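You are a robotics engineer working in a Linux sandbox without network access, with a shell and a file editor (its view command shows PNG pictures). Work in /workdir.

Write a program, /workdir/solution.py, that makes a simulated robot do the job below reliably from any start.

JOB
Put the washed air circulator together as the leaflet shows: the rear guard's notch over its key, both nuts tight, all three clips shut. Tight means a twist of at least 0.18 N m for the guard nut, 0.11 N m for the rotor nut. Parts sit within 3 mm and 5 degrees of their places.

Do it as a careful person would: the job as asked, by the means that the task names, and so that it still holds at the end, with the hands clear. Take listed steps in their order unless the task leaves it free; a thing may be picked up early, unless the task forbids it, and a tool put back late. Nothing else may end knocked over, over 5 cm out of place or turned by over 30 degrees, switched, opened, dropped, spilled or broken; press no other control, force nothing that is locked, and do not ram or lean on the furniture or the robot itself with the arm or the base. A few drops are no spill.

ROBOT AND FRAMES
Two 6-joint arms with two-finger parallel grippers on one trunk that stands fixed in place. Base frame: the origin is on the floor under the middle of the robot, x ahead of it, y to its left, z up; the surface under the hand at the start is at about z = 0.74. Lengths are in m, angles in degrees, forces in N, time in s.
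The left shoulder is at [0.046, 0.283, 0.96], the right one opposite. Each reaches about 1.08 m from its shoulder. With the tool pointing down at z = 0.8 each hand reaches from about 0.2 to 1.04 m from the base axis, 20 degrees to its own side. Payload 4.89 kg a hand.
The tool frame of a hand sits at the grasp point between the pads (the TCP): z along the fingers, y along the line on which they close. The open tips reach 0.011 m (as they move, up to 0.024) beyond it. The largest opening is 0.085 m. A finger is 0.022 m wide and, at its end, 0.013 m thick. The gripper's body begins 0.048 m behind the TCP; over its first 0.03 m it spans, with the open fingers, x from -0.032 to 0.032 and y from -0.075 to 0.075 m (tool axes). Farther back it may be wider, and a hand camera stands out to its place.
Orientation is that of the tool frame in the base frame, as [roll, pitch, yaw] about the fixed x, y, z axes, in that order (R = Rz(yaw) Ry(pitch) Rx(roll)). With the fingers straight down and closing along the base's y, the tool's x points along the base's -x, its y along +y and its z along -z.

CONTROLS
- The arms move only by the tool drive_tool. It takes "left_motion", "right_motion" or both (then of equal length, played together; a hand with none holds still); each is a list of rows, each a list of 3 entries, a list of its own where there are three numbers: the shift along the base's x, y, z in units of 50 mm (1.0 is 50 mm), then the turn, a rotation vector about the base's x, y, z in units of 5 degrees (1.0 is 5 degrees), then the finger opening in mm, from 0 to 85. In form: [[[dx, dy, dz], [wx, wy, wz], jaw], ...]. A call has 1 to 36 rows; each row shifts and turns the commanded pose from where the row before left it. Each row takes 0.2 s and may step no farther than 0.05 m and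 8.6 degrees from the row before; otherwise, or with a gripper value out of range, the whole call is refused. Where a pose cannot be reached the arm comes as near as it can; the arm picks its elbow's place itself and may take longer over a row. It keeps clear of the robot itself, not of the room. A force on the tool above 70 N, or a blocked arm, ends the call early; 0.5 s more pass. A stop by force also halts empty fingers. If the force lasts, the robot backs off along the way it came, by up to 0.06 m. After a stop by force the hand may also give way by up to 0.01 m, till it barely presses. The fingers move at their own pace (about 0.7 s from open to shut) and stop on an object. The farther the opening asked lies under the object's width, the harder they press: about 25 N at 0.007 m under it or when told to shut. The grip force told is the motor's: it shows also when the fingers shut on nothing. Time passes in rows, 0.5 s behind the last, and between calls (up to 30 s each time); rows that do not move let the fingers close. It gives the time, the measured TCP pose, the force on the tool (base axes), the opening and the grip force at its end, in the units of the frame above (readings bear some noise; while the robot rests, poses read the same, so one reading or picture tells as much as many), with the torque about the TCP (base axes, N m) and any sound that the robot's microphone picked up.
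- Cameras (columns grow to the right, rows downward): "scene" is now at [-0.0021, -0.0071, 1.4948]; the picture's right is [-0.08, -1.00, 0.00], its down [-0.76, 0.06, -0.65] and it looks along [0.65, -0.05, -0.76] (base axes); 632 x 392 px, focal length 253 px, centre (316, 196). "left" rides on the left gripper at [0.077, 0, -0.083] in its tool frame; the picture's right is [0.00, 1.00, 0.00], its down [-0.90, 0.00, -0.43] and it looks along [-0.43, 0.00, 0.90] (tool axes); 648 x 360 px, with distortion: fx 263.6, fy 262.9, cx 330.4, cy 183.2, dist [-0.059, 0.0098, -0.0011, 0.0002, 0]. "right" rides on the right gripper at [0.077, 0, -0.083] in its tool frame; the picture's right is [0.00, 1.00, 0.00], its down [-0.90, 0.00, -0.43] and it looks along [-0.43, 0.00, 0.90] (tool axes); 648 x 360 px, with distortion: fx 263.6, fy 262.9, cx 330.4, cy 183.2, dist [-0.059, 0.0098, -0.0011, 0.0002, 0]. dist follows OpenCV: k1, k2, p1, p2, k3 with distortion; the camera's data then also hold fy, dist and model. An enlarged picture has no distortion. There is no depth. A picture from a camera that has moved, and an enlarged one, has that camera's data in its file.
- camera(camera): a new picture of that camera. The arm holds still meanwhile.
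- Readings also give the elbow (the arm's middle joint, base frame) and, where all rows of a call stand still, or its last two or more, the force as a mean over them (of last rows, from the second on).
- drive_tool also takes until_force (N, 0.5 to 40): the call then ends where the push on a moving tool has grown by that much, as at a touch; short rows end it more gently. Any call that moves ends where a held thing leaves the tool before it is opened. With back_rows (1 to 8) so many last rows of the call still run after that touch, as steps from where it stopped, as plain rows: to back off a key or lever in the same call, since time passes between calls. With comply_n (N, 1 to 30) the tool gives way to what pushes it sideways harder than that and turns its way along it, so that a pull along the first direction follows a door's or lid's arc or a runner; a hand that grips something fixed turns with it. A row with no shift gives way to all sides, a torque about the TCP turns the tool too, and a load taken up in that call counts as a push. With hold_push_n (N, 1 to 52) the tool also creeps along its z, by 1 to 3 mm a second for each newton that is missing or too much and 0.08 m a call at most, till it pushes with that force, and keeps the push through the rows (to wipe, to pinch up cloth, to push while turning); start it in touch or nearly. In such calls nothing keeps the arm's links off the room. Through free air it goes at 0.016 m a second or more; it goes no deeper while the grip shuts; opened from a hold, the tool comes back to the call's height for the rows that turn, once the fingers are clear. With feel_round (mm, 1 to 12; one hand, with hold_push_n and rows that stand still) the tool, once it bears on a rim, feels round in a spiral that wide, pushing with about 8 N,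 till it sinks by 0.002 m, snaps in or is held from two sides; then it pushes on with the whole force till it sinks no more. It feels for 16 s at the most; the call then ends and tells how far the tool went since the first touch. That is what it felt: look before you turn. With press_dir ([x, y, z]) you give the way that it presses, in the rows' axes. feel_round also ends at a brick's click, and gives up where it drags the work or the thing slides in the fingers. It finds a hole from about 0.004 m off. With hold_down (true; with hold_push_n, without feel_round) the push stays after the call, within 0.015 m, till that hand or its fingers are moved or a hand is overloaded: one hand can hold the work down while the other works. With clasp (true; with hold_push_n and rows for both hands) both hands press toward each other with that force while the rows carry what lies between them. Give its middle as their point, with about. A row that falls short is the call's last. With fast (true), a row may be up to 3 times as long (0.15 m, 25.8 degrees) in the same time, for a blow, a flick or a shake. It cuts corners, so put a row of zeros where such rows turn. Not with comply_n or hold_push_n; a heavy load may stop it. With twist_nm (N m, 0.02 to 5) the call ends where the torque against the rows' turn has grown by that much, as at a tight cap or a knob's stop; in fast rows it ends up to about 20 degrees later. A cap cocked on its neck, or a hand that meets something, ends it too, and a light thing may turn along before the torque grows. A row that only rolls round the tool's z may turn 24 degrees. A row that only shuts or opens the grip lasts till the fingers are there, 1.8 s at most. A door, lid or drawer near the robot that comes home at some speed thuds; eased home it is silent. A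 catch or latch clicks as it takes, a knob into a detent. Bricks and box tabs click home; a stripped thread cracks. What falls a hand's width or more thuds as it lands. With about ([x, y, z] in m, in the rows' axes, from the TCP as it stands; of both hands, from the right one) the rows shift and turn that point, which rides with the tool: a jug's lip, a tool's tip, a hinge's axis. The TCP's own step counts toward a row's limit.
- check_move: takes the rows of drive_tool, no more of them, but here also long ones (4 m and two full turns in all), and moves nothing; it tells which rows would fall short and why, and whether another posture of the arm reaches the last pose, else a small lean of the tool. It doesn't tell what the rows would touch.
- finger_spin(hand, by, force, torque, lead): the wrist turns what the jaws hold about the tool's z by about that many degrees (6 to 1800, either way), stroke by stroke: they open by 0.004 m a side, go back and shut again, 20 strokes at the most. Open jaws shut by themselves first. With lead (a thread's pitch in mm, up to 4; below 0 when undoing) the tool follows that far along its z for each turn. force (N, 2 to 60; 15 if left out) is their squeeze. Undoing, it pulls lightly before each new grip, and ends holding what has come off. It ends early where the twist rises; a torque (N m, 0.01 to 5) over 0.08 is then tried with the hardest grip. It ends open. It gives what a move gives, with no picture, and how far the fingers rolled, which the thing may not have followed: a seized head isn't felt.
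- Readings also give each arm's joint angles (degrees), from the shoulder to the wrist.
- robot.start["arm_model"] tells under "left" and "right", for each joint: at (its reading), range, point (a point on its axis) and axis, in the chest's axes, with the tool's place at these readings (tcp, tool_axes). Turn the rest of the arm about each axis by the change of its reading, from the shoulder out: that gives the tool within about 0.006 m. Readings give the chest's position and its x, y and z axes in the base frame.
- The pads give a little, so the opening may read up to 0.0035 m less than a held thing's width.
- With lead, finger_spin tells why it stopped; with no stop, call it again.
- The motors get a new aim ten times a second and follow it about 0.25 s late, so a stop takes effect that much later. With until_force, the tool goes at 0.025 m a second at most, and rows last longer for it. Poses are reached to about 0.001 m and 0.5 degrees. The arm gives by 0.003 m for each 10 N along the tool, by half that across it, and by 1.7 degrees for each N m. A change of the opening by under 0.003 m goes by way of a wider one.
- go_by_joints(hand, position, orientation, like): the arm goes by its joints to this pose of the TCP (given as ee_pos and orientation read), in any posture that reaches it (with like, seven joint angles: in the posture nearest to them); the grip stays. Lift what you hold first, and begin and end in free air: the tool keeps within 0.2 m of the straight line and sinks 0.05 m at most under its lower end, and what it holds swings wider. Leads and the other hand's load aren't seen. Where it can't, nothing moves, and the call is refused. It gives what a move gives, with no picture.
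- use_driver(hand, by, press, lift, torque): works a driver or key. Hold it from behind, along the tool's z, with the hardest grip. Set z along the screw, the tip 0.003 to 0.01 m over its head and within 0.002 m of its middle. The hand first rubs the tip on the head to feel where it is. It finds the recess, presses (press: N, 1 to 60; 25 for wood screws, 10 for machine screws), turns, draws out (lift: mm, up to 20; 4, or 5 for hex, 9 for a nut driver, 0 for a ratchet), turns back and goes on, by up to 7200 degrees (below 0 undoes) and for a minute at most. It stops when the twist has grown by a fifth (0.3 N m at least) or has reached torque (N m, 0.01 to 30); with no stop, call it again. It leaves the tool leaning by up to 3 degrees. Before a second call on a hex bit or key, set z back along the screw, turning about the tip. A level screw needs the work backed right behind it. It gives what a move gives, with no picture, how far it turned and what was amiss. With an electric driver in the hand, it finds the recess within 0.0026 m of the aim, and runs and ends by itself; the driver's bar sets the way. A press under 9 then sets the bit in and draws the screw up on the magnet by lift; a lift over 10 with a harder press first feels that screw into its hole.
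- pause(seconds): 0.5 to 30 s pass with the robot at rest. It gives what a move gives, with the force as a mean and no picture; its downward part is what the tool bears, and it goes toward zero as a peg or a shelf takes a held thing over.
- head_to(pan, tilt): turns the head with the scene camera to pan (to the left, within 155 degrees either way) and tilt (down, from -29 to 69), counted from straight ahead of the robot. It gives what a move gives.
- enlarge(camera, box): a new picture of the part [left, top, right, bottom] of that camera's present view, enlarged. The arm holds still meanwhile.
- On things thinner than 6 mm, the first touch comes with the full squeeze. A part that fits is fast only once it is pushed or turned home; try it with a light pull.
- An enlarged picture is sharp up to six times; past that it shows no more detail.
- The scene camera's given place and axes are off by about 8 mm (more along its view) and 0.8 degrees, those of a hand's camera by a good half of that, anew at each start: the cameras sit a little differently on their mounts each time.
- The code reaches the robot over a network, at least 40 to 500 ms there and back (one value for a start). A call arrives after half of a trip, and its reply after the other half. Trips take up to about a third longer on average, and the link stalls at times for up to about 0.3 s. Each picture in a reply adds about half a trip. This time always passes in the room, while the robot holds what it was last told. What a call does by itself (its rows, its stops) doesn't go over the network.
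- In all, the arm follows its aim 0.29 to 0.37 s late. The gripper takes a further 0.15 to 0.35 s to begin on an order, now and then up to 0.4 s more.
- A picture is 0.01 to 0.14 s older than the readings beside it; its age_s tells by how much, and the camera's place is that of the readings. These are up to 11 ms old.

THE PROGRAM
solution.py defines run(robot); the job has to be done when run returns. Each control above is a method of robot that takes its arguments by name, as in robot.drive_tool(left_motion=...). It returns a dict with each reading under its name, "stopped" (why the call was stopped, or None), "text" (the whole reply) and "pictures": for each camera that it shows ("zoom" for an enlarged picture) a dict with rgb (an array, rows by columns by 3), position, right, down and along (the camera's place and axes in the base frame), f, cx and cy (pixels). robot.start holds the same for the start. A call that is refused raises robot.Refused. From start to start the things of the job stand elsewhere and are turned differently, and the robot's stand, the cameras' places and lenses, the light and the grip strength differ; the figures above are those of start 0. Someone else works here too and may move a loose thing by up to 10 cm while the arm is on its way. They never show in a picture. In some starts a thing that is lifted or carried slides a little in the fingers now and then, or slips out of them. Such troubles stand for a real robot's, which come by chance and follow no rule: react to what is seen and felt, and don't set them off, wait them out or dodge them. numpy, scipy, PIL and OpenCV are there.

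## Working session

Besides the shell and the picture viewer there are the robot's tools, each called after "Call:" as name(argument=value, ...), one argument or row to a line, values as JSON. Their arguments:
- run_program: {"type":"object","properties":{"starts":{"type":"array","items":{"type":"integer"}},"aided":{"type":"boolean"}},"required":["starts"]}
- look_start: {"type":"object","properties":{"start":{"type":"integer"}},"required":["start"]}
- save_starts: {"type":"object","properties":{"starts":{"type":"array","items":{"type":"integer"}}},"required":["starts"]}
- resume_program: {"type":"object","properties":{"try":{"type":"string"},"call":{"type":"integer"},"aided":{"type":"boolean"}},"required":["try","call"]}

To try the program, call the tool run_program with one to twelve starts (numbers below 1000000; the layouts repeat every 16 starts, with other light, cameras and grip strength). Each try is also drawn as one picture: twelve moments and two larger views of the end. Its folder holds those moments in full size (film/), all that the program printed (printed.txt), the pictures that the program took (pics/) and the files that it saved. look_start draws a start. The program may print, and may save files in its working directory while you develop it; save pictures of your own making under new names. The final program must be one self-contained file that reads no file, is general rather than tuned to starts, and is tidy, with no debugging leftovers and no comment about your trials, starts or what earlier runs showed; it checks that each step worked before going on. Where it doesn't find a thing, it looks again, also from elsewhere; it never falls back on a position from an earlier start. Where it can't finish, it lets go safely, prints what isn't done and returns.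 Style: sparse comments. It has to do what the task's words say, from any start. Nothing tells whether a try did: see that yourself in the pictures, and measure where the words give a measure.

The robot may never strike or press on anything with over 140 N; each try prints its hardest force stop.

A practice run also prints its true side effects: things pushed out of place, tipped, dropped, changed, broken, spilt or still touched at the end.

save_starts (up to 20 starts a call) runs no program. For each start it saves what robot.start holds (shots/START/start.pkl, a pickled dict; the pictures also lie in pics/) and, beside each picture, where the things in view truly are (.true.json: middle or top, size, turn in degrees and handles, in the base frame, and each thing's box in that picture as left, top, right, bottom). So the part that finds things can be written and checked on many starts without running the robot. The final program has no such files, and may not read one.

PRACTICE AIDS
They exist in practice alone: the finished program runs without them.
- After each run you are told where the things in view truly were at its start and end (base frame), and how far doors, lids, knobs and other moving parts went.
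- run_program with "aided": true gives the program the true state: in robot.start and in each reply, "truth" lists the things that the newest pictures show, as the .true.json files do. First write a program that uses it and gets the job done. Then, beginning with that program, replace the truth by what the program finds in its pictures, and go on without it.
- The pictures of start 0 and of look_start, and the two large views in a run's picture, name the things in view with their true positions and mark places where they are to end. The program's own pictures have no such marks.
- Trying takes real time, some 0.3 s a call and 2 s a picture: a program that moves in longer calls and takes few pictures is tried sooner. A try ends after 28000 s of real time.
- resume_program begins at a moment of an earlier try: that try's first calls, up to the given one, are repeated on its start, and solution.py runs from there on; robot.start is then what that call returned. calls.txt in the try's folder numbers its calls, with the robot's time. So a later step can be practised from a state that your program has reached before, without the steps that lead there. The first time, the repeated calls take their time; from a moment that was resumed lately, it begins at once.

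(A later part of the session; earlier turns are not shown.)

```bash
cd /workdir; cat > lg.sh <<'E'
#!/bin/bash
# lg.sh run from to
awk -v a=$2 -v b=$3 '$1>=a&&$1<=b' runs/$1/log.txt | grep -vE '^ *[0-9]+ +[0-9.]+ (pick|approach|plan_grip|place|check_fan|let_go|mount|lower|ease_on|sits|clip_open)( |$)' | sed 's/stopped in row/row/; s/(\(left\|right\) hand): the force on the tool changed by as much as was asked; the commanded pose now[a-z ]*/FORCE/; s/ [0-9.]*s$//; s/  */ /g; s/truetilt/tt/' | cut -c1-${4:-230}
E
chmod +x lg.sh; ./lg.sh 019_start3 50 400
```

```text
 50 112.7 gauge front guard ok [100 91] p [ 710. -219.5 0. ] moved [-0. 0.5 0. ] tilt 0.0 | err [-1. 0.5 0.5] tt 0
 50 112.7 -> inspect True
 50 112.7 ===== 1 rear guard on
 51 114.0 -> left lean 18 (13, 0)
 54 121.7 gauge rear guard ok [ 88 91 100 93 85 85] p [765.4 381.4 -0. ] moved [ 0.1 0. -0. ] tilt 0.0 | err [-1.1 0.9 -0. ] tt 0 dyaw 0.1
 59 129.5 gauge rear guard HELD ok [ 90 66 100 93 50 75] p [765.2 380.2 30. ] moved [-0.2 -1.8 0.2] tilt 0.2 | err [-1.3 -0.4 0. ] tt 0 dyaw -0.6
 62 140.2 gauge motor ok [77 86 80] p [686.5 79.9 0. ] moved [-0.2 0.4 -0. ] tilt 0.0 | err [-0.5 0.9 0.5] tt 0 dyaw -0.9
 64 144.3 gauge rear guard HELD ok [90 91 97 93 50 50] p [687. 79.4 195.6] moved [ 0.3 0.1 -0.6] tilt 0.3 | err [-0.6 0.4 -0.4] tt 0 dyaw -0.5
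 67 149.7 gauge rear guard HELD ok [92 64 90 87 50 50] p [686.5 80.3 132.9] moved [-0.1 -0. -0.2] tilt 0.1 | err [-0.9 0.5 -0.1] tt 0 dyaw 0.0
 70 155.0 feel [-0.2 -0.2 -0.7] [ 7. -4. 2.]
 72 158.2 gauge rear guard HELD ok [84 70 95 62 50 50] p [686.7 78.8 107.3] moved [-0.4 -0.7 2. ] tilt 1.2 | err [-0.5 -0.7 -0.6] tt 1 dyaw -0.0
 72 158.2 -> lower False
 74 162.9 gauge rear guard HELD ok [89 91 97 91 14 0] p [687. 78.5 197.7] moved [-0.2 0.1 0.1] tilt 1.5 | err [-1.1 0.4 -0.1] tt 2 dyaw -3.3
 76 167.8 gauge motor ok [77 87 80] p [686.1 79.6 0. ] moved [-0.4 -0.3 -0. ] tilt 0.0 | err [-0.9 0.6 0.5] tt 0 dyaw -0.9
 78 172.0 gauge rear guard HELD ok [89 93 95 93 50 50] p [686. 79.4 195.1] moved [-0.1 -0. -0.5] tilt 0.4 | err [-1.6 -0. 0.1] tt 0 dyaw 0.1
 83 179.8 gauge rear guard HELD ok [90 70 93 89 50 58] p [687.8 79.8 132.7] moved [ 0.4 -0. 0.2] tilt 0.2 | err [-0.7 -0.1 -0.3] tt 0 dyaw -0.6
 85 183.8 feel [ 0.1 0.1 -0.8] [ 6. -1. 0.]
 87 187.2 gauge rear guard HELD ok [88 72 97 60 57 66] p [685.6 79.9 104.9] moved [ 0.2 0. -0.1] tilt 0.4 | err [-1. 0.2 -0.1] tt 0 dyaw 0.0
 87 187.2 -> lower True
 90 191.5 gauge rear guard ok [84 85 97 62 85 92] p [685.5 79.6 104.5] moved [-0.1 -0.2 -0.3] tilt 0.2 | err [-1. -0.2 -0.5] tt 0 dyaw 0.2
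 90 191.5 -> sits True
 90 191.5 ===== 2 guard nut on
 91 192.9 -> left lean 15 (6, 23)
 93 195.9 gauge guard nut ok [86 97 87] p [996.8 230.7 0. ] moved [0.4 0.4 0. ] tilt 0.0 | err [-1.2 0.7 -0.5] tt 0
 98 204.6 gauge guard nut HELD ok [94 98 92] p [998.9 230.5 27.9] moved [ 2.3 -0.4 -1.7] tilt 1.4 | err [ 0.7 -0.5 -1.6] tt 0
 100 211.9 gauge rear guard ok [100 77 100 60 100 95] p [685.9 80.4 104.5] moved [ 0.4 0.8 -0. ] tilt 0.2 | err [-0.6 0.6 -0.5] tt 0 dyaw 0.2
 102 214.8 gauge guard nut HELD ok [94 98 87] p [685.1 82.1 198.3] moved [-1.5 0.8 1.2] tilt 0.4 | err [-0.8 0.1 -0.2] tt 1
 105 219.8 gauge guard nut HELD ok [92 90 75] p [687.3 79.3 132.1] moved [ 1.1 -0.6 -0.5] tilt 1.1 | err [ 0.2 0.4 -1.4] tt 1
 107 223.6 > drive_tool {'until_force': 3} row 7 FORCE{} z 0.892 gap 0.0456 F [0.3, -1.9, -0.2]
 108 229.8 > drive_tool {'hold_push_n': 6, 'feel_round': 3, 'press_dir': [0, 0, -1]} row 3 (left hand): it sank and bears again, or is held from two sides; the commanded pose is now th {'the left tool went since the first touch': 
 109 231.1 > drive_tool {'until_force': 3} row 1 FORCE{} z 0.8864 gap 0.0456 F [0.0, 1.0, 0.2]
 109 231.1 -> lower True
 112 234.3 gauge guard nut ok [80 95 79] p [685.4 79.6 116.9] moved [-2. 0.6 1.7] tilt 1.2 | err [-1.4 0.6 0.4] tt 0
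 112 234.3 -> sits True
 112 234.3 ===== 3 guard nut tight
 113 235.7 tighten guard nut
 113 235.7 -> left lean 1 (0, 23)
 115 237.7 gauge guard nut ok [80 87 69] p [685.2 79.6 117.8] moved [-0.2 0. 0.8] tilt 1.3 | err [-1.6 0.6 1.3] tt 0
 118 310.7 > finger_spin {'hand': 'left', 'by': 900, 'lead': 1.5, 'torque': 0.23} None {'fingers rolled': 900.0, 'strokes': 7} z 0.8818 gap 0.0675 F [-0.3, -0.3, 0.2]
 119 312.5 -> left lean 1 (1, 11)
 121 314.0 gauge guard nut ok [79 90 69] p [685.1 79.6 115.1] moved [-0.1 -0.1 -2.7] tilt 2.4 | err [-1.6 0.6 1.6] tt 0
 124 389.0 > finger_spin {'hand': 'left', 'by': 900, 'lead': 1.5, 'torque': 0.23} None {'fingers rolled': 900.0, 'strokes': 7} z 0.8785 gap 0.0676 F [-0.2, -0.5, 0.2]
 125 390.8 -> left lean 2 (1, 11)
 127 392.4 gauge guard nut ok [75 83 76] p [684.7 79.8 112.1] moved [-0.4 0.2 -3. ] tilt 2.3 | err [-2. 0.7 1.5] tt 0
 130 437.3 > finger_spin {'hand': 'left', 'by': 900, 'lead': 1.5, 'torque': 0.23} the twist at the wrist rose to the torque asked for {'fingers rolled': 354.0, 'strokes': 5} z 0.8777 gap 0.0675 F [-0.1, -0.2, -0.2]
 132 439.1 gauge guard nut ok [79 90 81] p [684.8 80.2 110.8] moved [ 0.2 0.4 -1.3] tilt 2.3 | err [-1.9 1.2 2.3] tt 0
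 132 439.1 -> left lean 2 (1, 11)
 134 441.4 gauge guard nut ok [75 83 81] p [684.6 79.8 111.5] moved [-0.2 -0.4 0.7] tilt 2.8 | err [-2. 0.8 3. ] tt 0
 137 459.6 > finger_spin {'hand': 'left', 'by': 900, 'lead': 1.5, 'torque': 0.23} the twist at the wrist rose to the torque asked for {'fingers rolled': 0.0, 'strokes': 2} z 0.8777 gap 0.0679 F [0.3, -0.1, 0.4]
 139 461.4 gauge guard nut ok [80 88 86] p [685.1 79.6 110.7] moved [ 0.5 -0.2 -0.8] tilt 1.9 | err [-1.7 0.6 2.2] tt 0
 139 461.4 -> left lean 2 (1, 11)
 141 463.5 gauge guard nut ok [73 84 77] p [684.8 79.8 110.8] moved [-0.3 0.2 0.1] tilt 2.1 | err [-1.9 0.8 2.2] tt 0
 144 482.3 > finger_spin {'hand': 'left', 'by': 900, 'lead': 1.5, 'torque': 0.23} the twist at the wrist rose to the torque asked for {'fingers rolled': 0.0, 'strokes': 2} z 0.8761 gap 0.0667 F [-0.4, 0.4, -0.5]
 146 484.1 gauge guard nut ok [77 88 77] p [684.6 79.9 111. ] moved [-0.2 0.1 0.2] tilt 2.4 | err [-2.1 0.9 2.5] tt 0
 146 484.1 -> left lean 2 (0, 23)
 148 486.0 gauge guard nut ok [73 86 77] p [684.7 80. 111.2] moved [0.1 0.1 0.2] tilt 2.3 | err [-2. 0.9 2.7] tt 0
 151 503.9 > finger_spin {'hand': 'left', 'by': 900, 'lead': 1.5, 'torque': 0.23} the twist at the wrist rose to the torque asked for {'fingers rolled': 0.0, 'strokes': 2} z 0.877 gap 0.0683 F [0.3, 0.4, -0.6]
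 153 505.7 gauge guard nut ok [81 88 80] p [685.2 79.8 110.4] moved [ 0.5 -0.2 -0.8] tilt 2.0 | err [-1.6 0.8 1.9] tt 0
 153 505.7 ===== 4 rotor on
 154 507.1 -> right lean 15 (6, 21)
 157 516.3 gauge rotor ok [ 99 100] p [ 984. -210.3 -0. ] moved [ 0. 0.1 -0. ] tilt 0.0 | err [-0.] tt 0
 162 524.2 gauge rotor HELD ok [ 89 100] p [ 984.4 -211.1 30.3] moved [ 0.8 -0.5 0.2] tilt 0.3 | err [0.3] tt 0
 164 530.4 gauge rear guard ok [100 72 8 0 58 50] p [686.7 80.6 104.5] moved [0.9 0.2 0. ] tilt 0.2 | err [ 0.2 0.9 -0.5] tt 0 dyaw -0.2
 166 533.8 gauge rotor HELD ok [ 91 100] p [686.7 79.9 197.4] moved [ 0.3 -0.3 -0.3] tilt 0.1 | err [0.4] tt 0
 170 542.3 > drive_tool {'until_force': 3} row 17 FORCE{} z 0.9246 gap 0.0356 F [0.7, -1.5, -0.3]
 171 548.7 > drive_tool {'hold_push_n': 6, 'feel_round': 3, 'press_dir': [0, 0, -1]} row 3 (right hand): it sank and bears again, or is held from two sides; the commanded pose is now t {'the right tool went since the first touch':
 172 549.8 -> lower True
 175 553.2 gauge rotor ok [98 54] p [686.9 79.6 127.8] moved [0.2 0.3 0. ] tilt 0.2 | err [-0.2] tt 0
 175 553.2 -> sits True
 175 553.2 ===== 5 rotor nut on
 176 554.5 -> left lean 5 (3, 20)
 179 565.0 gauge rotor nut ok [97] p [877.8 25.1 -0. ] moved [-0.1 -0.3 -0. ] tilt 0.0 | err [-0.2 0.1 -0.5] tt 0
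 184 573.5 gauge rotor nut HELD ok [96] p [877.1 24.7 29. ] moved [-0.3 -0.2 -1.4] tilt 5.9 | err [-0.4 0.7 -1.5] tt 0
 186 578.4 gauge rear guard ok [100 72 25 8 100 95] p [686.1 79.8 104.5] moved [-0.7 -0.8 0. ] tilt 0.2 | err [-0.4 0.1 -0.5] tt 0 dyaw -0.2
 188 581.3 gauge rotor nut HELD ok [93] p [686.4 78.8 197.1] moved [-0.3 -0.4 -0.8] tilt 5.5 | err [-0.9 1.8 -2.4] tt 6
 192 587.5 > drive_tool {'until_force': 3} row 6 FORCE{} z 0.9349 gap 0.028 F [0.0, 0.0, -0.1]
 192 587.5 -> lower True
 195 590.9 gauge rotor nut ok [95] p [686.5 79.2 164. ] moved [-0.5 -0.1 0.2] tilt 0.8 | err [-0.5 0.1 0.5] tt 0
 195 590.9 -> sits True
 195 590.9 ===== 6 rotor nut tight
 196 592.1 tighten rotor nut
 196 592.1 -> left lean 1 (1, 12)
 198 597.6 gauge rotor nut ok [97] p [686.2 79.6 164.2] moved [-0.3 0.4 0.2] tilt 1.6 | err [-1. 0.6 0.7] tt 0
 201 668.5 > finger_spin {'hand': 'left', 'by': 900, 'lead': 1.25, 'torque': 0.17} None {'fingers rolled': 900.0, 'strokes': 7} z 0.9328 gap 0.0414 F [0.4, -0.4, 0.1]
 202 670.3 -> left lean 2 (1, 12)
 204 671.9 gauge rotor nut ok [97] p [686.1 79.6 161.2] moved [-0.1 -0. -3. ] tilt 1.8 | err [-1.2 0.6 0.7] tt 0
 207 743.5 > finger_spin {'hand': 'left', 'by': 900, 'lead': 1.25, 'torque': 0.17} None {'fingers rolled': 900.0, 'strokes': 7} z 0.9282 gap 0.0413 F [-0.6, -0.3, -0.4]
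 208 745.3 -> left lean 2 (1, 12)
 210 746.8 gauge rotor nut ok [98] p [686.4 79.6 158.2] moved [ 0.3 -0. -3. ] tilt 2.3 | err [-1. 0.6 0.7] tt 0
 213 789.6 > finger_spin {'hand': 'left', 'by': 900, 'lead': 1.25, 'torque': 0.17} the twist at the wrist rose to the torque asked for {'fingers rolled': 349.0, 'strokes': 5} z 0.9269 gap 0.0414 F [0.3, -0.6, 0.8]
 215 791.4 gauge rotor nut ok [95] p [686.3 79.6 156.9] moved [-0.1 0. -1.3] tilt 2.9 | err [-1.3 0.7 0.4] tt 0
 215 791.4 ===== 7 front guard on
 216 792.6 -> right lean 0 (0, 0)
 219 800.4 gauge front guard ok [100 81] p [ 709.8 -219.3 0. ] moved [-0.2 0.1 -0. ] tilt 0.0 | err [-1.2 0.7 0.5] tt 0
 224 809.4 gauge front guard HELD ok [85 59] p [ 709.8 -218.7 29.3] moved [ 0.1 0.6 -0.1] tilt 0.1 | err [-1.3 0.2 -0.2] tt 0
 226 813.8 gauge rear guard ok [100 74 0 0 58 41] p [686.8 81.1 104.5] moved [0.7 1.3 0. ] tilt 0.2 | err [ 0.3 1.4 -0.5] tt 0 dyaw -0.2
 228 817.5 gauge front guard HELD ok [63 94] p [687.2 80.9 197.9] moved [ 0.1 -0.3 0.9] tilt 1.6 | err [-1.6 1. 0.4] tt 0
 232 822.6 gauge front guard HELD ok [ 63 100] p [687.8 81.4 154.8] moved [-0.1 0.2 0.4] tilt 0.7 | err [-1.6 0.3 1.3] tt 2
 234 825.9 > drive_tool {'until_force': 3} row 5 FORCE{} z 0.953 gap 0.0428 F [-1.1, 0.2, -0.6]
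 235 833.1 > drive_tool {'hold_push_n': 6, 'feel_round': 3, 'press_dir': [0, 0, -1]} row 3 (right hand): it sank and bears again, or is held from two sides; the commanded pose is now t {'the right tool went since the first touch':
 236 834.6 > drive_tool {'until_force': 3} row 3 FORCE{} z 0.9503 gap 0.0428 F [1.1, 3.8, 1.3]
 236 834.6 -> lower False
 238 837.2 gauge front guard HELD ok [63 94] p [686.1 76.5 195.4] moved [ 2. -0.4 -0.5] tilt 1.7 | err [-1.7 0.1 0.9] tt 1
 240 841.2 gauge rear guard ok [97 65 0 0 58 50] p [687.4 80.2 104.5] moved [ 0.6 -0.9 0. ] tilt 0.2 | err [-0.1 0.6 -0.5] tt 0 dyaw 0.1
 242 844.9 gauge front guard HELD ok [60 89] p [687. 81.1 197.7] moved [0.2 0.4 1.2] tilt 1.5 | err [-1.8 -0.1 2.2] tt 2
 247 851.4 gauge front guard HELD ok [63 94] p [688.1 79.3 155.3] moved [-0.3 -0.1 -0.8] tilt 0.9 | err [-1.5 0.6 1.8] tt 3
 249 854.8 > drive_tool {'until_force': 3} row 5 FORCE{} z 0.9529 gap 0.0428 F [-2.2, 0.4, 0.1]
 250 862.4 > drive_tool {'hold_push_n': 6, 'feel_round': 3, 'press_dir': [0, 0, -1]} row 3 (right hand): it sank and bears again, or is held from two sides; the commanded pose is now t {'the right tool went since the first touch':
 251 863.7 > drive_tool {'until_force': 3} row 2 FORCE{} z 0.9493 gap 0.0428 F [0.1, 2.1, 0.5]
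 251 863.7 -> lower True
 254 866.9 gauge front guard ok [98 77] p [687.1 78.3 141.2] moved [ 1.6 -0.4 -1.1] tilt 0.1 | err [-0.8 0.4 0.7] tt 0
 254 866.9 -> sits True
 254 866.9 ===== 8 clips shut
 255 868.2 shut_clips
 255 868.2 shut_clip 0
 258 877.4 gauge front guard ok [100 0] p [687.1 78.5 141.2] moved [-0.1 0.2 -0. ] tilt 0.1 | err [-0.9 0.5 0.7] tt 0
 262 886.7 > drive_tool {} None {'heard': 'click'} z 0.917 gap 0.016 F [4.4, -3.3, -2.1]
 265 890.8 -> shut_clip True
 265 890.8 shut_clip 120
 267 894.6 gauge front guard ok [38 66] p [685.4 84.2 141.2] moved [-1.7 5.6 0. ] tilt 0.1 | err [-3.5 5.2 0.7] tt 0
 271 903.9 > drive_tool {} row 13 (left hand): the held thing left the tool; the commanded pose is now the measured one {'heard': 'click'} z 0.9182 gap 0.0137 F [0.9, 0.4, 0.5]
 274 907.3 -> shut_clip True
 274 907.3 shut_clip 240
 276 912.6 gauge front guard ok [44 81] p [686. 76.7 141.2] moved [ 0.6 -7.5 0. ] tilt 0.1 | err [-2.9 -3.3 0.7] tt 0
 280 921.9 > drive_tool {} None {'heard': 'click'} z 0.9188 gap 0.0159 F [-2.0, -5.9, -0.2]
 283 925.7 -> shut_clip True
 283 925.7 stand_clear
 284 929.7 END
```

```bash
cd /workdir && ./lg.sh 019_start0 100 125 300; ./lg.sh 019_start4 100 125 300 | grep spin
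```

```text
 100 189.2 tighten guard nut
 100 189.2 -> right lean 1 (0, 1)
 102 191.2 gauge guard nut ok [84 88 62] p [ 735.6 -173.8 117.6] moved [-0.2 0.2 0.4] tilt 1.4 | err [-0.2 0.1 1.1] tt 0
 105 262.8 > finger_spin {'hand': 'right', 'by': 900, 'lead': 1.5, 'torque': 0.23} None {'fingers rolled': 900.0, 'strokes': 7} z 0.8813 gap 0.0677 F [0.4, -0.4, -0.8]
 106 264.5 -> right lean 1 (0, 1)
 108 265.9 gauge guard nut ok [84 88 68] p [ 735.2 -173.8 114.9] moved [-0.4 0.1 -2.7] tilt 2.1 | err [-0.5 0.2 1.4] tt 0
 111 337.7 > finger_spin {'hand': 'right', 'by': 900, 'lead': 1.5, 'torque': 0.23} None {'fingers rolled': 900.0, 'strokes': 7} z 0.881 gap 0.0671 F [-0.6, 1.3, 0.0]
 112 339.4 -> right lean 2 (0, 1)
 114 340.9 gauge guard nut ok [87 86 80] p [ 734.8 -174.1 112.2] moved [-0.4 -0.3 -2.7] tilt 2.6 | err [-0.9 -0.1 1.7] tt 0
 117 384.4 > finger_spin {'hand': 'right', 'by': 900, 'lead': 1.5, 'torque': 0.23} the twist at the wrist rose to the torque asked for {'fingers rolled': 351.0, 'strokes': 5} z 0.878 gap 0.0681 F [-0.5, -0.3, -0.2]
 119 386.1 gauge guard nut ok [77 91 72] p [ 734.5 -173.9 110.8] moved [-0.3 0.2 -1.3] tilt 2.2 | err [-0.2 0.1 2.3] tt 0
 119 386.1 -> right lean 2 (0, 1)
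 121 388.3 gauge guard nut ok [75 86 87] p [ 734.5 -174. 110.9] moved [ 0. -0.1 0.1] tilt 2.1 | err [-0.2 -0. 2.4] tt 0
 124 406.7 > finger_spin {'hand': 'right', 'by': 900, 'lead': 1.5, 'torque': 0.23} the twist at the wrist rose to the torque asked for {'fingers rolled': 0.0, 'strokes': 2} z 0.8779 gap 0.068 F [-1.1, -0.6, -0.2]
 104 278.9 > finger_spin {'hand': 'left', 'by': 900, 'lead': 1.5, 'torque': 0.23} None {'fingers rolled': 900.0, 'strokes': 7} z 0.8826 gap 0.067 F [-0.2, 0.0, -0.3]
 110 353.2 > finger_spin {'hand': 'left', 'by': 900, 'lead': 1.5, 'torque': 0.23} None {'fingers rolled': 900.0, 'strokes': 7} z 0.8789 gap 0.0668 F [0.3, 0.2, -1.1]
 116 399.9 > finger_spin {'hand': 'left', 'by': 900, 'lead': 1.5, 'torque': 0.23} the twist at the wrist rose to the torque asked for {'fingers rolled': 352.0, 'strokes': 5} z 0.876 gap 0.0667 F [-0.4, -0.3, 0.0]
 123 421.0 > finger_spin {'hand': 'left', 'by': 900, 'lead': 1.5, 'torque': 0.23} the twist at the wrist rose to the torque asked for {'fingers rolled': 0.0, 'strokes': 2} z 0.8772 gap 0.0677 F [0.0, -0.2, 0.3]
```

```bash
cd /workdir && wc -l src/*.py && cat src/a_base.py && cat src/b_vision.py
```

```text
   83 src/a_base.py
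  328 src/b_vision.py
  215 src/c_arm.py
  301 src/d_parts.py
  453 src/e_job.py
 1380 total
"""Assembles the air circulator: rear guard, guard nut, rotor, rotor nut, front guard, clips."""
import itertools

import cv2
import numpy as np
from scipy import ndimage
from scipy.spatial.transform import Rotation

TABLE = 0.74
UP = np.array([0.0, 0.0, 1.0])
TOOL_DOWN = np.diag([-1.0, 1.0, -1.0])


class Trouble(Exception):
    """A step did not work."""


# ---------------------------------------------------------------- geometry

def turn(vector):
    return Rotation.from_rotvec(vector).as_matrix()


def spin(degrees):
    return turn(np.multiply.outer(np.radians(degrees), UP))


def radial(degrees):
    a = np.radians(degrees)
    return np.stack([np.cos(a), np.sin(a), np.zeros_like(a)], -1)


def bearing(v):
    return np.degrees(np.arctan2(v[..., 1], v[..., 0]))


def wrap(degrees, period=360.0):
    return (degrees + period / 2) % period - period / 2


def norm(v):
    return np.linalg.norm(v, axis=-1)


def unit(v):
    return v / np.maximum(norm(v), 1e-9)[..., None]


def dot(a, b):
    return (a * b).sum(-1)


def grid(*axes):
    return np.array(list(itertools.product(*axes)), float).T


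def tool_axes(yaw, lean=0.0, toward=0.0):
    """Fingers down and turned by yaw, then tipped by lean so that they point toward a bearing."""
    yaw, lean, toward = np.broadcast_arrays(yaw, lean, toward)
    return turn(np.radians(lean)[..., None] * radial(toward - 90.0)) @ spin(yaw) @ TOOL_DOWN


def tipping(axis):
    """Rotation vector that takes the vertical to this axis."""
    side = np.cross(UP, axis)
    return unit(side) * np.arctan2(norm(side), axis[2])


def angle_between(a, b):
    return np.degrees(np.arccos(np.clip(((a * b).sum((-1, -2)) - 1) / 2, -1, 1)))


def tilt_of(axes):
    return np.degrees(np.arccos(np.clip(axes[2, 2], -1, 1)))


def yaw_of(axes):
    return bearing((turn(-tipping(axes[:, 2])) @ axes)[:, 0])


def fingertip(gap):
    """How far the fingertips reach beyond the TCP at this opening."""
    return np.interp(gap, [0.028, 0.044, 0.065, 0.085], [0.0237, 0.022, 0.018, 0.011])
# ---------------------------------------------------------------- cameras

def ramp(value, low, high):
    return np.clip((value - low) / (high - low), 0, 1)


def box_corners(xs, ys, zs):
    return grid(xs, ys, zs).T


def finger_hulls(gap):
    """Convex pieces of both fingers in the tool frame."""
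    tip, h = fingertip(gap), gap / 2
    knuckle = box_corners((-0.014, 0.014), (h + 0.002, h + 0.024), (tip - 0.056, tip - 0.04))
    hulls = [box_corners((-0.0115, 0.0115), (h - 0.0005, h + 0.008), (tip - 0.04, tip + 0.0005)),
             box_corners((-0.008, 0.008), (h, h + 0.014), (tip - 0.045, tip - 0.003)),
             np.vstack([knuckle, box_corners((-0.02, 0.02), (0.008, 0.03), (-0.075,))]),
             box_corners((-0.008, 0.008), (h + 0.01, h + 0.04), (tip - 0.06, tip - 0.04)),
             box_corners((-0.012, 0.012), (0.045, 0.08), (-0.075, -0.04))]
    return hulls + [hull * [1, -1, 1] for hull in hulls]


class Camera:
    """A hand's camera, with the correction of its mount and the colour in which it sees the table."""

    def __init__(self, arm, picture):
        self.arm, self.first = arm, picture
        self.fix = np.zeros(6)
        self.grey = None
        axes = Rotation.from_matrix(np.array([picture[k] for k in ("right", "down", "along")]).T).as_matrix()
        self.mount_p = arm.R.T @ (picture["position"] - arm.p)
        self.mount_R = arm.R.T @ axes

    def shoot(self):
        name = self.arm.name
        return View(self, self.arm.robot.camera(camera=name)["pictures"][name])

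    def enlarge(self, points):
        """An enlarged picture that holds these points."""
        arm = self.arm
        axes = arm.R @ self.mount_R
        here = dict(self.first, position=arm.p + arm.R @ self.mount_p,
                    right=axes[:, 0], down=axes[:, 1], along=axes[:, 2])
        uv = View(self, here).project(points)
        size = np.array(self.first["rgb"].shape[1::-1])
        low = np.clip(uv.min(0), 0, size - 40)
        high = np.clip(uv.max(0), low + 40, size)
        box = [int(v) for v in (*low, *high)]
        return View(self, arm.robot.enlarge(camera=arm.name, box=box)["pictures"]["zoom"])


class View:
    """One picture with the place it was taken from."""

    def __init__(self, camera, picture):
        self.camera, self.rgb, self.gap = camera, np.asarray(picture["rgb"]), camera.arm.gap
        self.axes = Rotation.from_matrix(np.array([picture[k] for k in ("right", "down", "along")]).T).as_matrix()
        self.position = np.array(picture["position"], float)
        self.tool_R = self.axes @ camera.mount_R.T
        self.tool_p = self.position - self.tool_R @ camera.mount_p
        self.focal = np.array([picture["f"], picture.get("fy", picture["f"])])
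        self.centre = np.array([picture["cx"], picture["cy"]]) - 0.5
        self.dist = picture.get("dist")
        self.layers = {}

    def pose(self, fix=None):
        fix = self.camera.fix if fix is None else fix
        return self.position + self.axes @ fix[:3], self.axes @ turn(fix[3:])

    def project(self, points, fix=None):
        position, axes = self.pose(fix)
        q = (points - position) @ axes
        n = q[..., :2] / np.maximum(q[..., 2:], 0.005)
        if self.dist is not None:
            k1, k2, p1, p2, k3 = self.dist
            x, y = n[..., 0], n[..., 1]
            r = np.minimum(x * x + y * y, 3.0)
            n = n * (1 + r * (k1 + r * (k2 + r * k3)))[..., None]
            n = n + (r < 3.0)[..., None] * np.stack([2 * p1 * x * y + p2 * (r + 2 * x * x),
                                                     p1 * (r + 2 * y * y) + 2 * p2 * x * y], -1)
        return self.centre + self.focal * n

    def covered(self, hulls):
        """Mask of the pixels that these convex bodies hide."""
        mask = np.zeros(self.rgb.shape[:2], np.uint8)
        position, axes = self.pose()
        for hull in hulls:
            ends = hull[:, None] + (hull[None] - hull[:, None]) * np.linspace(0, 0.5, 4)[:, None, None, None]
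            points = ends.reshape(-1, 3) if len(hull) <= 16 else hull
            points = points[(points - position) @ axes[:, 2] > 0.01]
            if len(points) > 2:
                uv = np.clip(self.project(points), -5000, 5000).astype(np.int32)
                cv2.fillConvexPoly(mask, cv2.convexHull(uv), 1)
        return mask

    def hide(self, hulls):
        self.layers["open"] = self.layer("open") * (1 - self.covered(hulls))
        return self

    def layer(self, name):
        if name not in self.layers:
            self.layers[name] = self._layer(name).astype(np.float32)
        return self.layers[name]

    def _layer(self, name):
        if name == "open":
            return 1 - self.covered([self.tool_p + h @ self.tool_R.T for h in finger_hulls(self.gap)])
        if name == "colour":
            grey = self.camera.grey
            return cv2.GaussianBlur(self.rgb.astype(np.float32), (0, 0), 0.6) / grey
        if name.startswith("not "):
            return 1 - self.layer(name[4:])
        red, green, blue = self.layer("colour").transpose(2, 0, 1)
        light = (red + green + blue) / 3
        if name == "light":
            return light
        if name == "shade":
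            return np.log(light + 0.1) * -0.7
        if name == "green":
            return green - red
        if name == "red":
            return (red - blue) / (light + 0.3)
        if name == "cream":
            return 3 * np.minimum(self.layer("red"), 0.3 - self.layer("red")).clip(-0.1, 0.12) + 0.4 * light
        cool, warm = (green - red) / (light + 0.1), (red - blue) / (light + 0.1)
        if name == "teal":
            return ramp(cool, 0.12, 0.25)
        if name == "orange":
            return ramp(warm, 0.35, 0.55)
        if name == "white":
            return ramp(light, 1.08, 1.3) * ramp(warm, 0.45, 0.3) * ramp(cool, 0.25, 0.12)
        if name == "dark":
            return ramp(light, 0.85, 0.55) * ramp(np.hypot(cool, warm), 0.25, 0.15)
        return ramp(np.hypot(cool, warm), 0.13, 0.07) * ramp(light, 0.45, 0.6) * ramp(light, 1.45, 1.25)

    def sample(self, image, uv):
        """Values at these pixels; NaN outside the picture."""
        if isinstance(image, str):
            image = self.layer(image)
        flat = uv.reshape(-1, 2)
        values = ndimage.map_coordinates(image, [flat[:, 1], flat[:, 0]], order=1, cval=np.nan)
        return values.reshape(uv.shape[:-1])

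    def seen(self, name, points):
        """Values of a layer at these points; NaN where the fingers or the frame hide them."""
        uv = self.project(points)
        return np.where(self.sample("open", uv) > 0.99, self.sample(name, uv), np.nan)


# ---------------------------------------------------------------- searching the table

def disc(inner, outer, z):
    points = grid(*[np.arange(-outer, outer + 1e-6, max(outer / 40, 0.001))] * 2, [z]).T
    reach = norm(points[:, :2])
    return points[(reach >= inner) & (reach <= outer)]


class Chart:
    """What several views show together on level planes over the table."""

    def __init__(self, views, hidden=(), cell=0.004, centre=(0.8, 0.0), half=(0.64, 0.8)):
        self.views, self.cell = views, cell
        xs, ys = (c + np.arange(-h, h, cell) for c, h in zip(centre, half))
        self.xy = np.stack(np.meshgrid(xs, ys, indexing="ij"), -1)
        self.open = [v.layer("open") * (1 - v.covered(hidden)) for v in views]
        self.planes, self.maps = {}, {}

    def plane(self, name, z):
        """The mean of a layer on the plane z above the table, and where some view sees that plane."""
        z = round(z, 3)
        if z not in self.maps:
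            points = np.dstack([self.xy, np.full(self.xy.shape[:2], TABLE + z)])
            uvs = [v.project(points).astype(np.float32) for v in self.views]
            weights = [cv2.remap(free, uv, None, cv2.INTER_LINEAR) for free, uv in zip(self.open, uvs)]
            self.maps[z] = uvs, weights
        if (name, z) not in self.planes:
            uvs, weights = self.maps[z]
            total = sum(w * cv2.remap(v.layer(name), uv, None, cv2.INTER_LINEAR)
                        for v, uv, w in zip(self.views, uvs, weights))
            cover = sum(weights)
            self.planes[name, z] = total / np.maximum(cover, 1), np.minimum(cover, 1)
        return self.planes[name, z]

    def score(self, template, yaw=0.0):
        """For each place, how well the template's patches (layer, points, floor, full) show there."""
        score = 1.0
        for name, points, floor, full in template:
            cells = np.round((points @ spin(yaw).T)[:, :2] / self.cell).astype(int)
            half = abs(cells).max()
            kernel = np.zeros((2 * half + 1,) * 2, np.float32)
            np.add.at(kernel, tuple((cells + half).T), 1 / len(cells))
            value, cover = (cv2.filter2D(m, -1, kernel, borderType=cv2.BORDER_CONSTANT)
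                            for m in self.plane(name, points[0, 2]))
            score = score * (floor + (1 - floor) * np.clip(value / np.maximum(cover, 0.5) / full, 0, 1))
        return score

    def peaks(self, score, count=3, apart=0.04):
        """The best places as (score, point on the table)."""
        score, found = cv2.GaussianBlur(score, (0, 0), 1), []
        for _ in range(count):
            cell = np.unravel_index(score.argmax(), score.shape)
            near = norm(self.xy - self.xy[cell]) < apart
            top = near & (score >= 0.9 * score[cell])
            found.append((score[cell], np.append(self.xy[top].mean(0), TABLE)))
            score[near] = 0
        return found


# ---------------------------------------------------------------- fitting outlines

class Edge:
    """An outline of a part. Of each sample's alternatives the outermost shows; the layer falls across it."""

    def __init__(self, points, outward, layer, reach=1.0, weight=1.0, either_way=False):
        self.points, self.outward = points, outward
        self.along, self.round = np.cross(UP, outward), True
        self.layer, self.reach, self.weight, self.either_way = layer, reach, weight, either_way


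def ring(profile, layer, inner=False, samples=72, **kwargs):
    out = radial(np.arange(samples) * 360.0 / samples)
    points = np.stack([r * out + z * UP for r, z in profile], 1)
    return Edge(points, -out if inner else out, layer, **kwargs)


def strip(corners, layer, turns=(0,), spacing=0.003, thick=0.0, **kwargs):
    """Straight edges through corners that run anticlockwise round the part, repeated at these turns."""
    corners, points, along = np.array(corners, float), [], []
    for a, b in zip(corners, corners[1:]):
        n = max(1, round(norm(b - a) / spacing))
        points.append(a + np.outer((np.arange(n) + 0.5) / n, b - a))
        along.append(np.tile(unit(b - a), (n, 1)))
    points, along = (np.vstack([np.vstack(v) @ spin(t).T for t in turns]) for v in (points, along))
    edge = Edge(np.stack([points, points + thick * UP], 1), unit(np.cross(along, UP)), layer, **kwargs)
    edge.along, edge.round = along, False
    return edge


def silhouette(view, edge, p, R, fix=None):
    """The edge's samples as the view shows them: model points, pixels, normals and pixels per metre."""
    points = p + edge.points @ R.T
    uv = view.project(points, fix)
    along = unit(view.project(points[:, 0] + 1e-4 * edge.along @ R.T, fix) - uv[:, 0])
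    normal = along[:, ::-1] * [1, -1]
    normal *= np.sign(dot(view.project(points[:, 0] + 1e-4 * edge.outward @ R.T, fix) - uv[:, 0], normal))[:, None]
    index = np.arange(len(uv)), dot(uv, normal[:, None]).argmax(1)
    scale = view.focal[0] / np.maximum((points[index] - view.position) @ view.axes[:, 2], 0.02)
    return edge.points[index], uv[index], normal, scale


def sweep(view, edges, p, R, places, axes, blur=0.0005):
    """Of these poses near (p, R), the one at which the outlines show best."""
    total = np.zeros(len(places))
    for edge in edges:
        own, _, normal, scale = silhouette(view, edge, p, R)
        sigma = max(1.0, blur * np.median(scale))
        smooth = cv2.GaussianBlur(view.layer(edge.layer), (0, 0), sigma)
        smooth[cv2.erode(view.layer("open"), np.ones((5, 5))) < 1] = np.nan
        uv = view.project(places[:, None] + own @ axes.swapaxes(-1, -2))
        fall = view.sample(smooth, uv - sigma * normal) - view.sample(smooth, uv + sigma * normal)
        fall = np.nan_to_num(abs(fall) if edge.either_way else fall)
        total += edge.weight * np.tanh(fall / 0.12).sum(1)
    best = total.argmax()
    return places[best], axes[best]


def trace(view, edge, p, R, reach, fix=None):
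    """Seeks the edge near its expected place: model points, found pixels, normals per metre, and found flags."""
    own, uv, normal, scale = silhouette(view, edge, p, R, fix)
    along = normal[:, ::-1] * [1, -1]
    span = max(2.5, min(reach, edge.reach) * np.median(scale))
    blur = max(1.0, span / 8)
    offsets = np.arange(-span - 2 * blur, span + 2 * blur, 0.5)
    line = uv[:, None] + normal[:, None] * offsets[:, None]
    values = sum(view.sample(edge.layer, line + s * along[:, None]) for s in (-1.5, 0, 1.5)) / 3
    values[~(view.sample("open", line) > 0.99)] = np.nan
    fall = -ndimage.gaussian_filter1d(values, 2 * blur, axis=1, order=1, truncate=2.0) * 5 * blur
    visible = ~np.isnan(fall[:, len(offsets) // 2])
    fall = np.nan_to_num(abs(fall) if edge.either_way else fall, nan=9.0)
    peak = (fall[:, 1:-1] >= fall[:, :-2]) & (fall[:, 1:-1] >= fall[:, 2:]) & (fall[:, 1:-1] < 9)
    rank = np.where(peak & (abs(offsets[1:-1]) <= span), fall[:, 1:-1] * (1 - 0.4 * (offsets[1:-1] / span) ** 2), 0)
    i, j = np.arange(len(uv)), rank.argmax(1) + 1
    before, top, after = fall[i, j - 1], fall[i, j], fall[i, j + 1]
    shift = offsets[j] + 0.25 * (before - after) / np.minimum(before - 2 * top + after, -1e-9)
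    found = rank.max(1) > 0.05
    return own[visible], (uv + normal * shift[:, None])[visible], (normal / scale[:, None])[visible], found[visible]


ON_TABLE = np.array([0.02, 0.02, 1e-5, 1e-4, 1e-4, 0.3])
LOOSE = np.array([0.01, 0.01, 0.01, 0.2, 0.2, 0.3])
MOUNT_DOUBT = np.array([0.004, 0.004, 0.006, 0.008, 0.008, 0.008])


def fit(views, edges, p, R, doubt=ON_TABLE, reach=0.008, finest=0.0012, frame=np.eye(3), calibrate=False):
    """Fits a part's pose, and on request the camera's mount, to its outlines.

    Returns the pose, the share of each edge that was found where expected, and the mount's correction.
    """
    x = np.zeros(12)
    x[6:] = views[0].camera.fix
    spread = np.r_[doubt, MOUNT_DOUBT]
    free = np.arange(12 if calibrate else 6)

    def state(x, edge=None):
        turning = x[3:6] * [1, 1, not (edge and edge.round)]
        return p + frame @ x[:3], turn(frame @ turning) @ R, x[6:] if calibrate else None

    def miss_of(x, view, edge, own, uv, normal, _):
        q, A, fix = state(x, edge)
        return dot(view.project(q + own @ A.T, fix) - uv, normal)

    def misses(x, traces):
        return [miss_of(x, *traced) for traced in traces]

    for window in [w for w in (0.016, 0.008, 0.008, 0.004, 0.003, 0.002, 0.0012, 0.0012) if finest <= w <= reach]:
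        traces = [(v, e, *trace(v, e, *state(x, e)[:2], window, state(x)[2])) for v in views for e in edges]
        weight = np.concatenate([e.weight * found * (1.0 if window <= e.reach else 0.1)
                                 for _, e, _, _, _, found in traces])
        for _ in range(4):
            miss = np.concatenate(misses(x, traces))
            slope = np.stack([(np.concatenate(misses(x + 1e-6 * np.eye(12)[k], traces)) - miss) / 1e-6
                              for k in free], 1)
            w = weight / (1 + (miss / (0.25 * window)) ** 2) / 0.001 ** 2
            normal = slope.T @ (w[:, None] * slope) + np.diag(spread[free] ** -2.0)
            x[free] -= np.linalg.solve(normal, slope.T @ (w * miss) + x[free] / spread[free] ** 2)
    hits = [(t[1], t[5] & (abs(m) < 0.0007)) for t, m in zip(traces, misses(x, traces))]
    shares = [sum(h.sum() for f, h in hits if f is e) / max(sum(len(h) for f, h in hits if f is e), 12) for e in edges]
    return *state(x)[:2], np.array(shares), x[6:]
```

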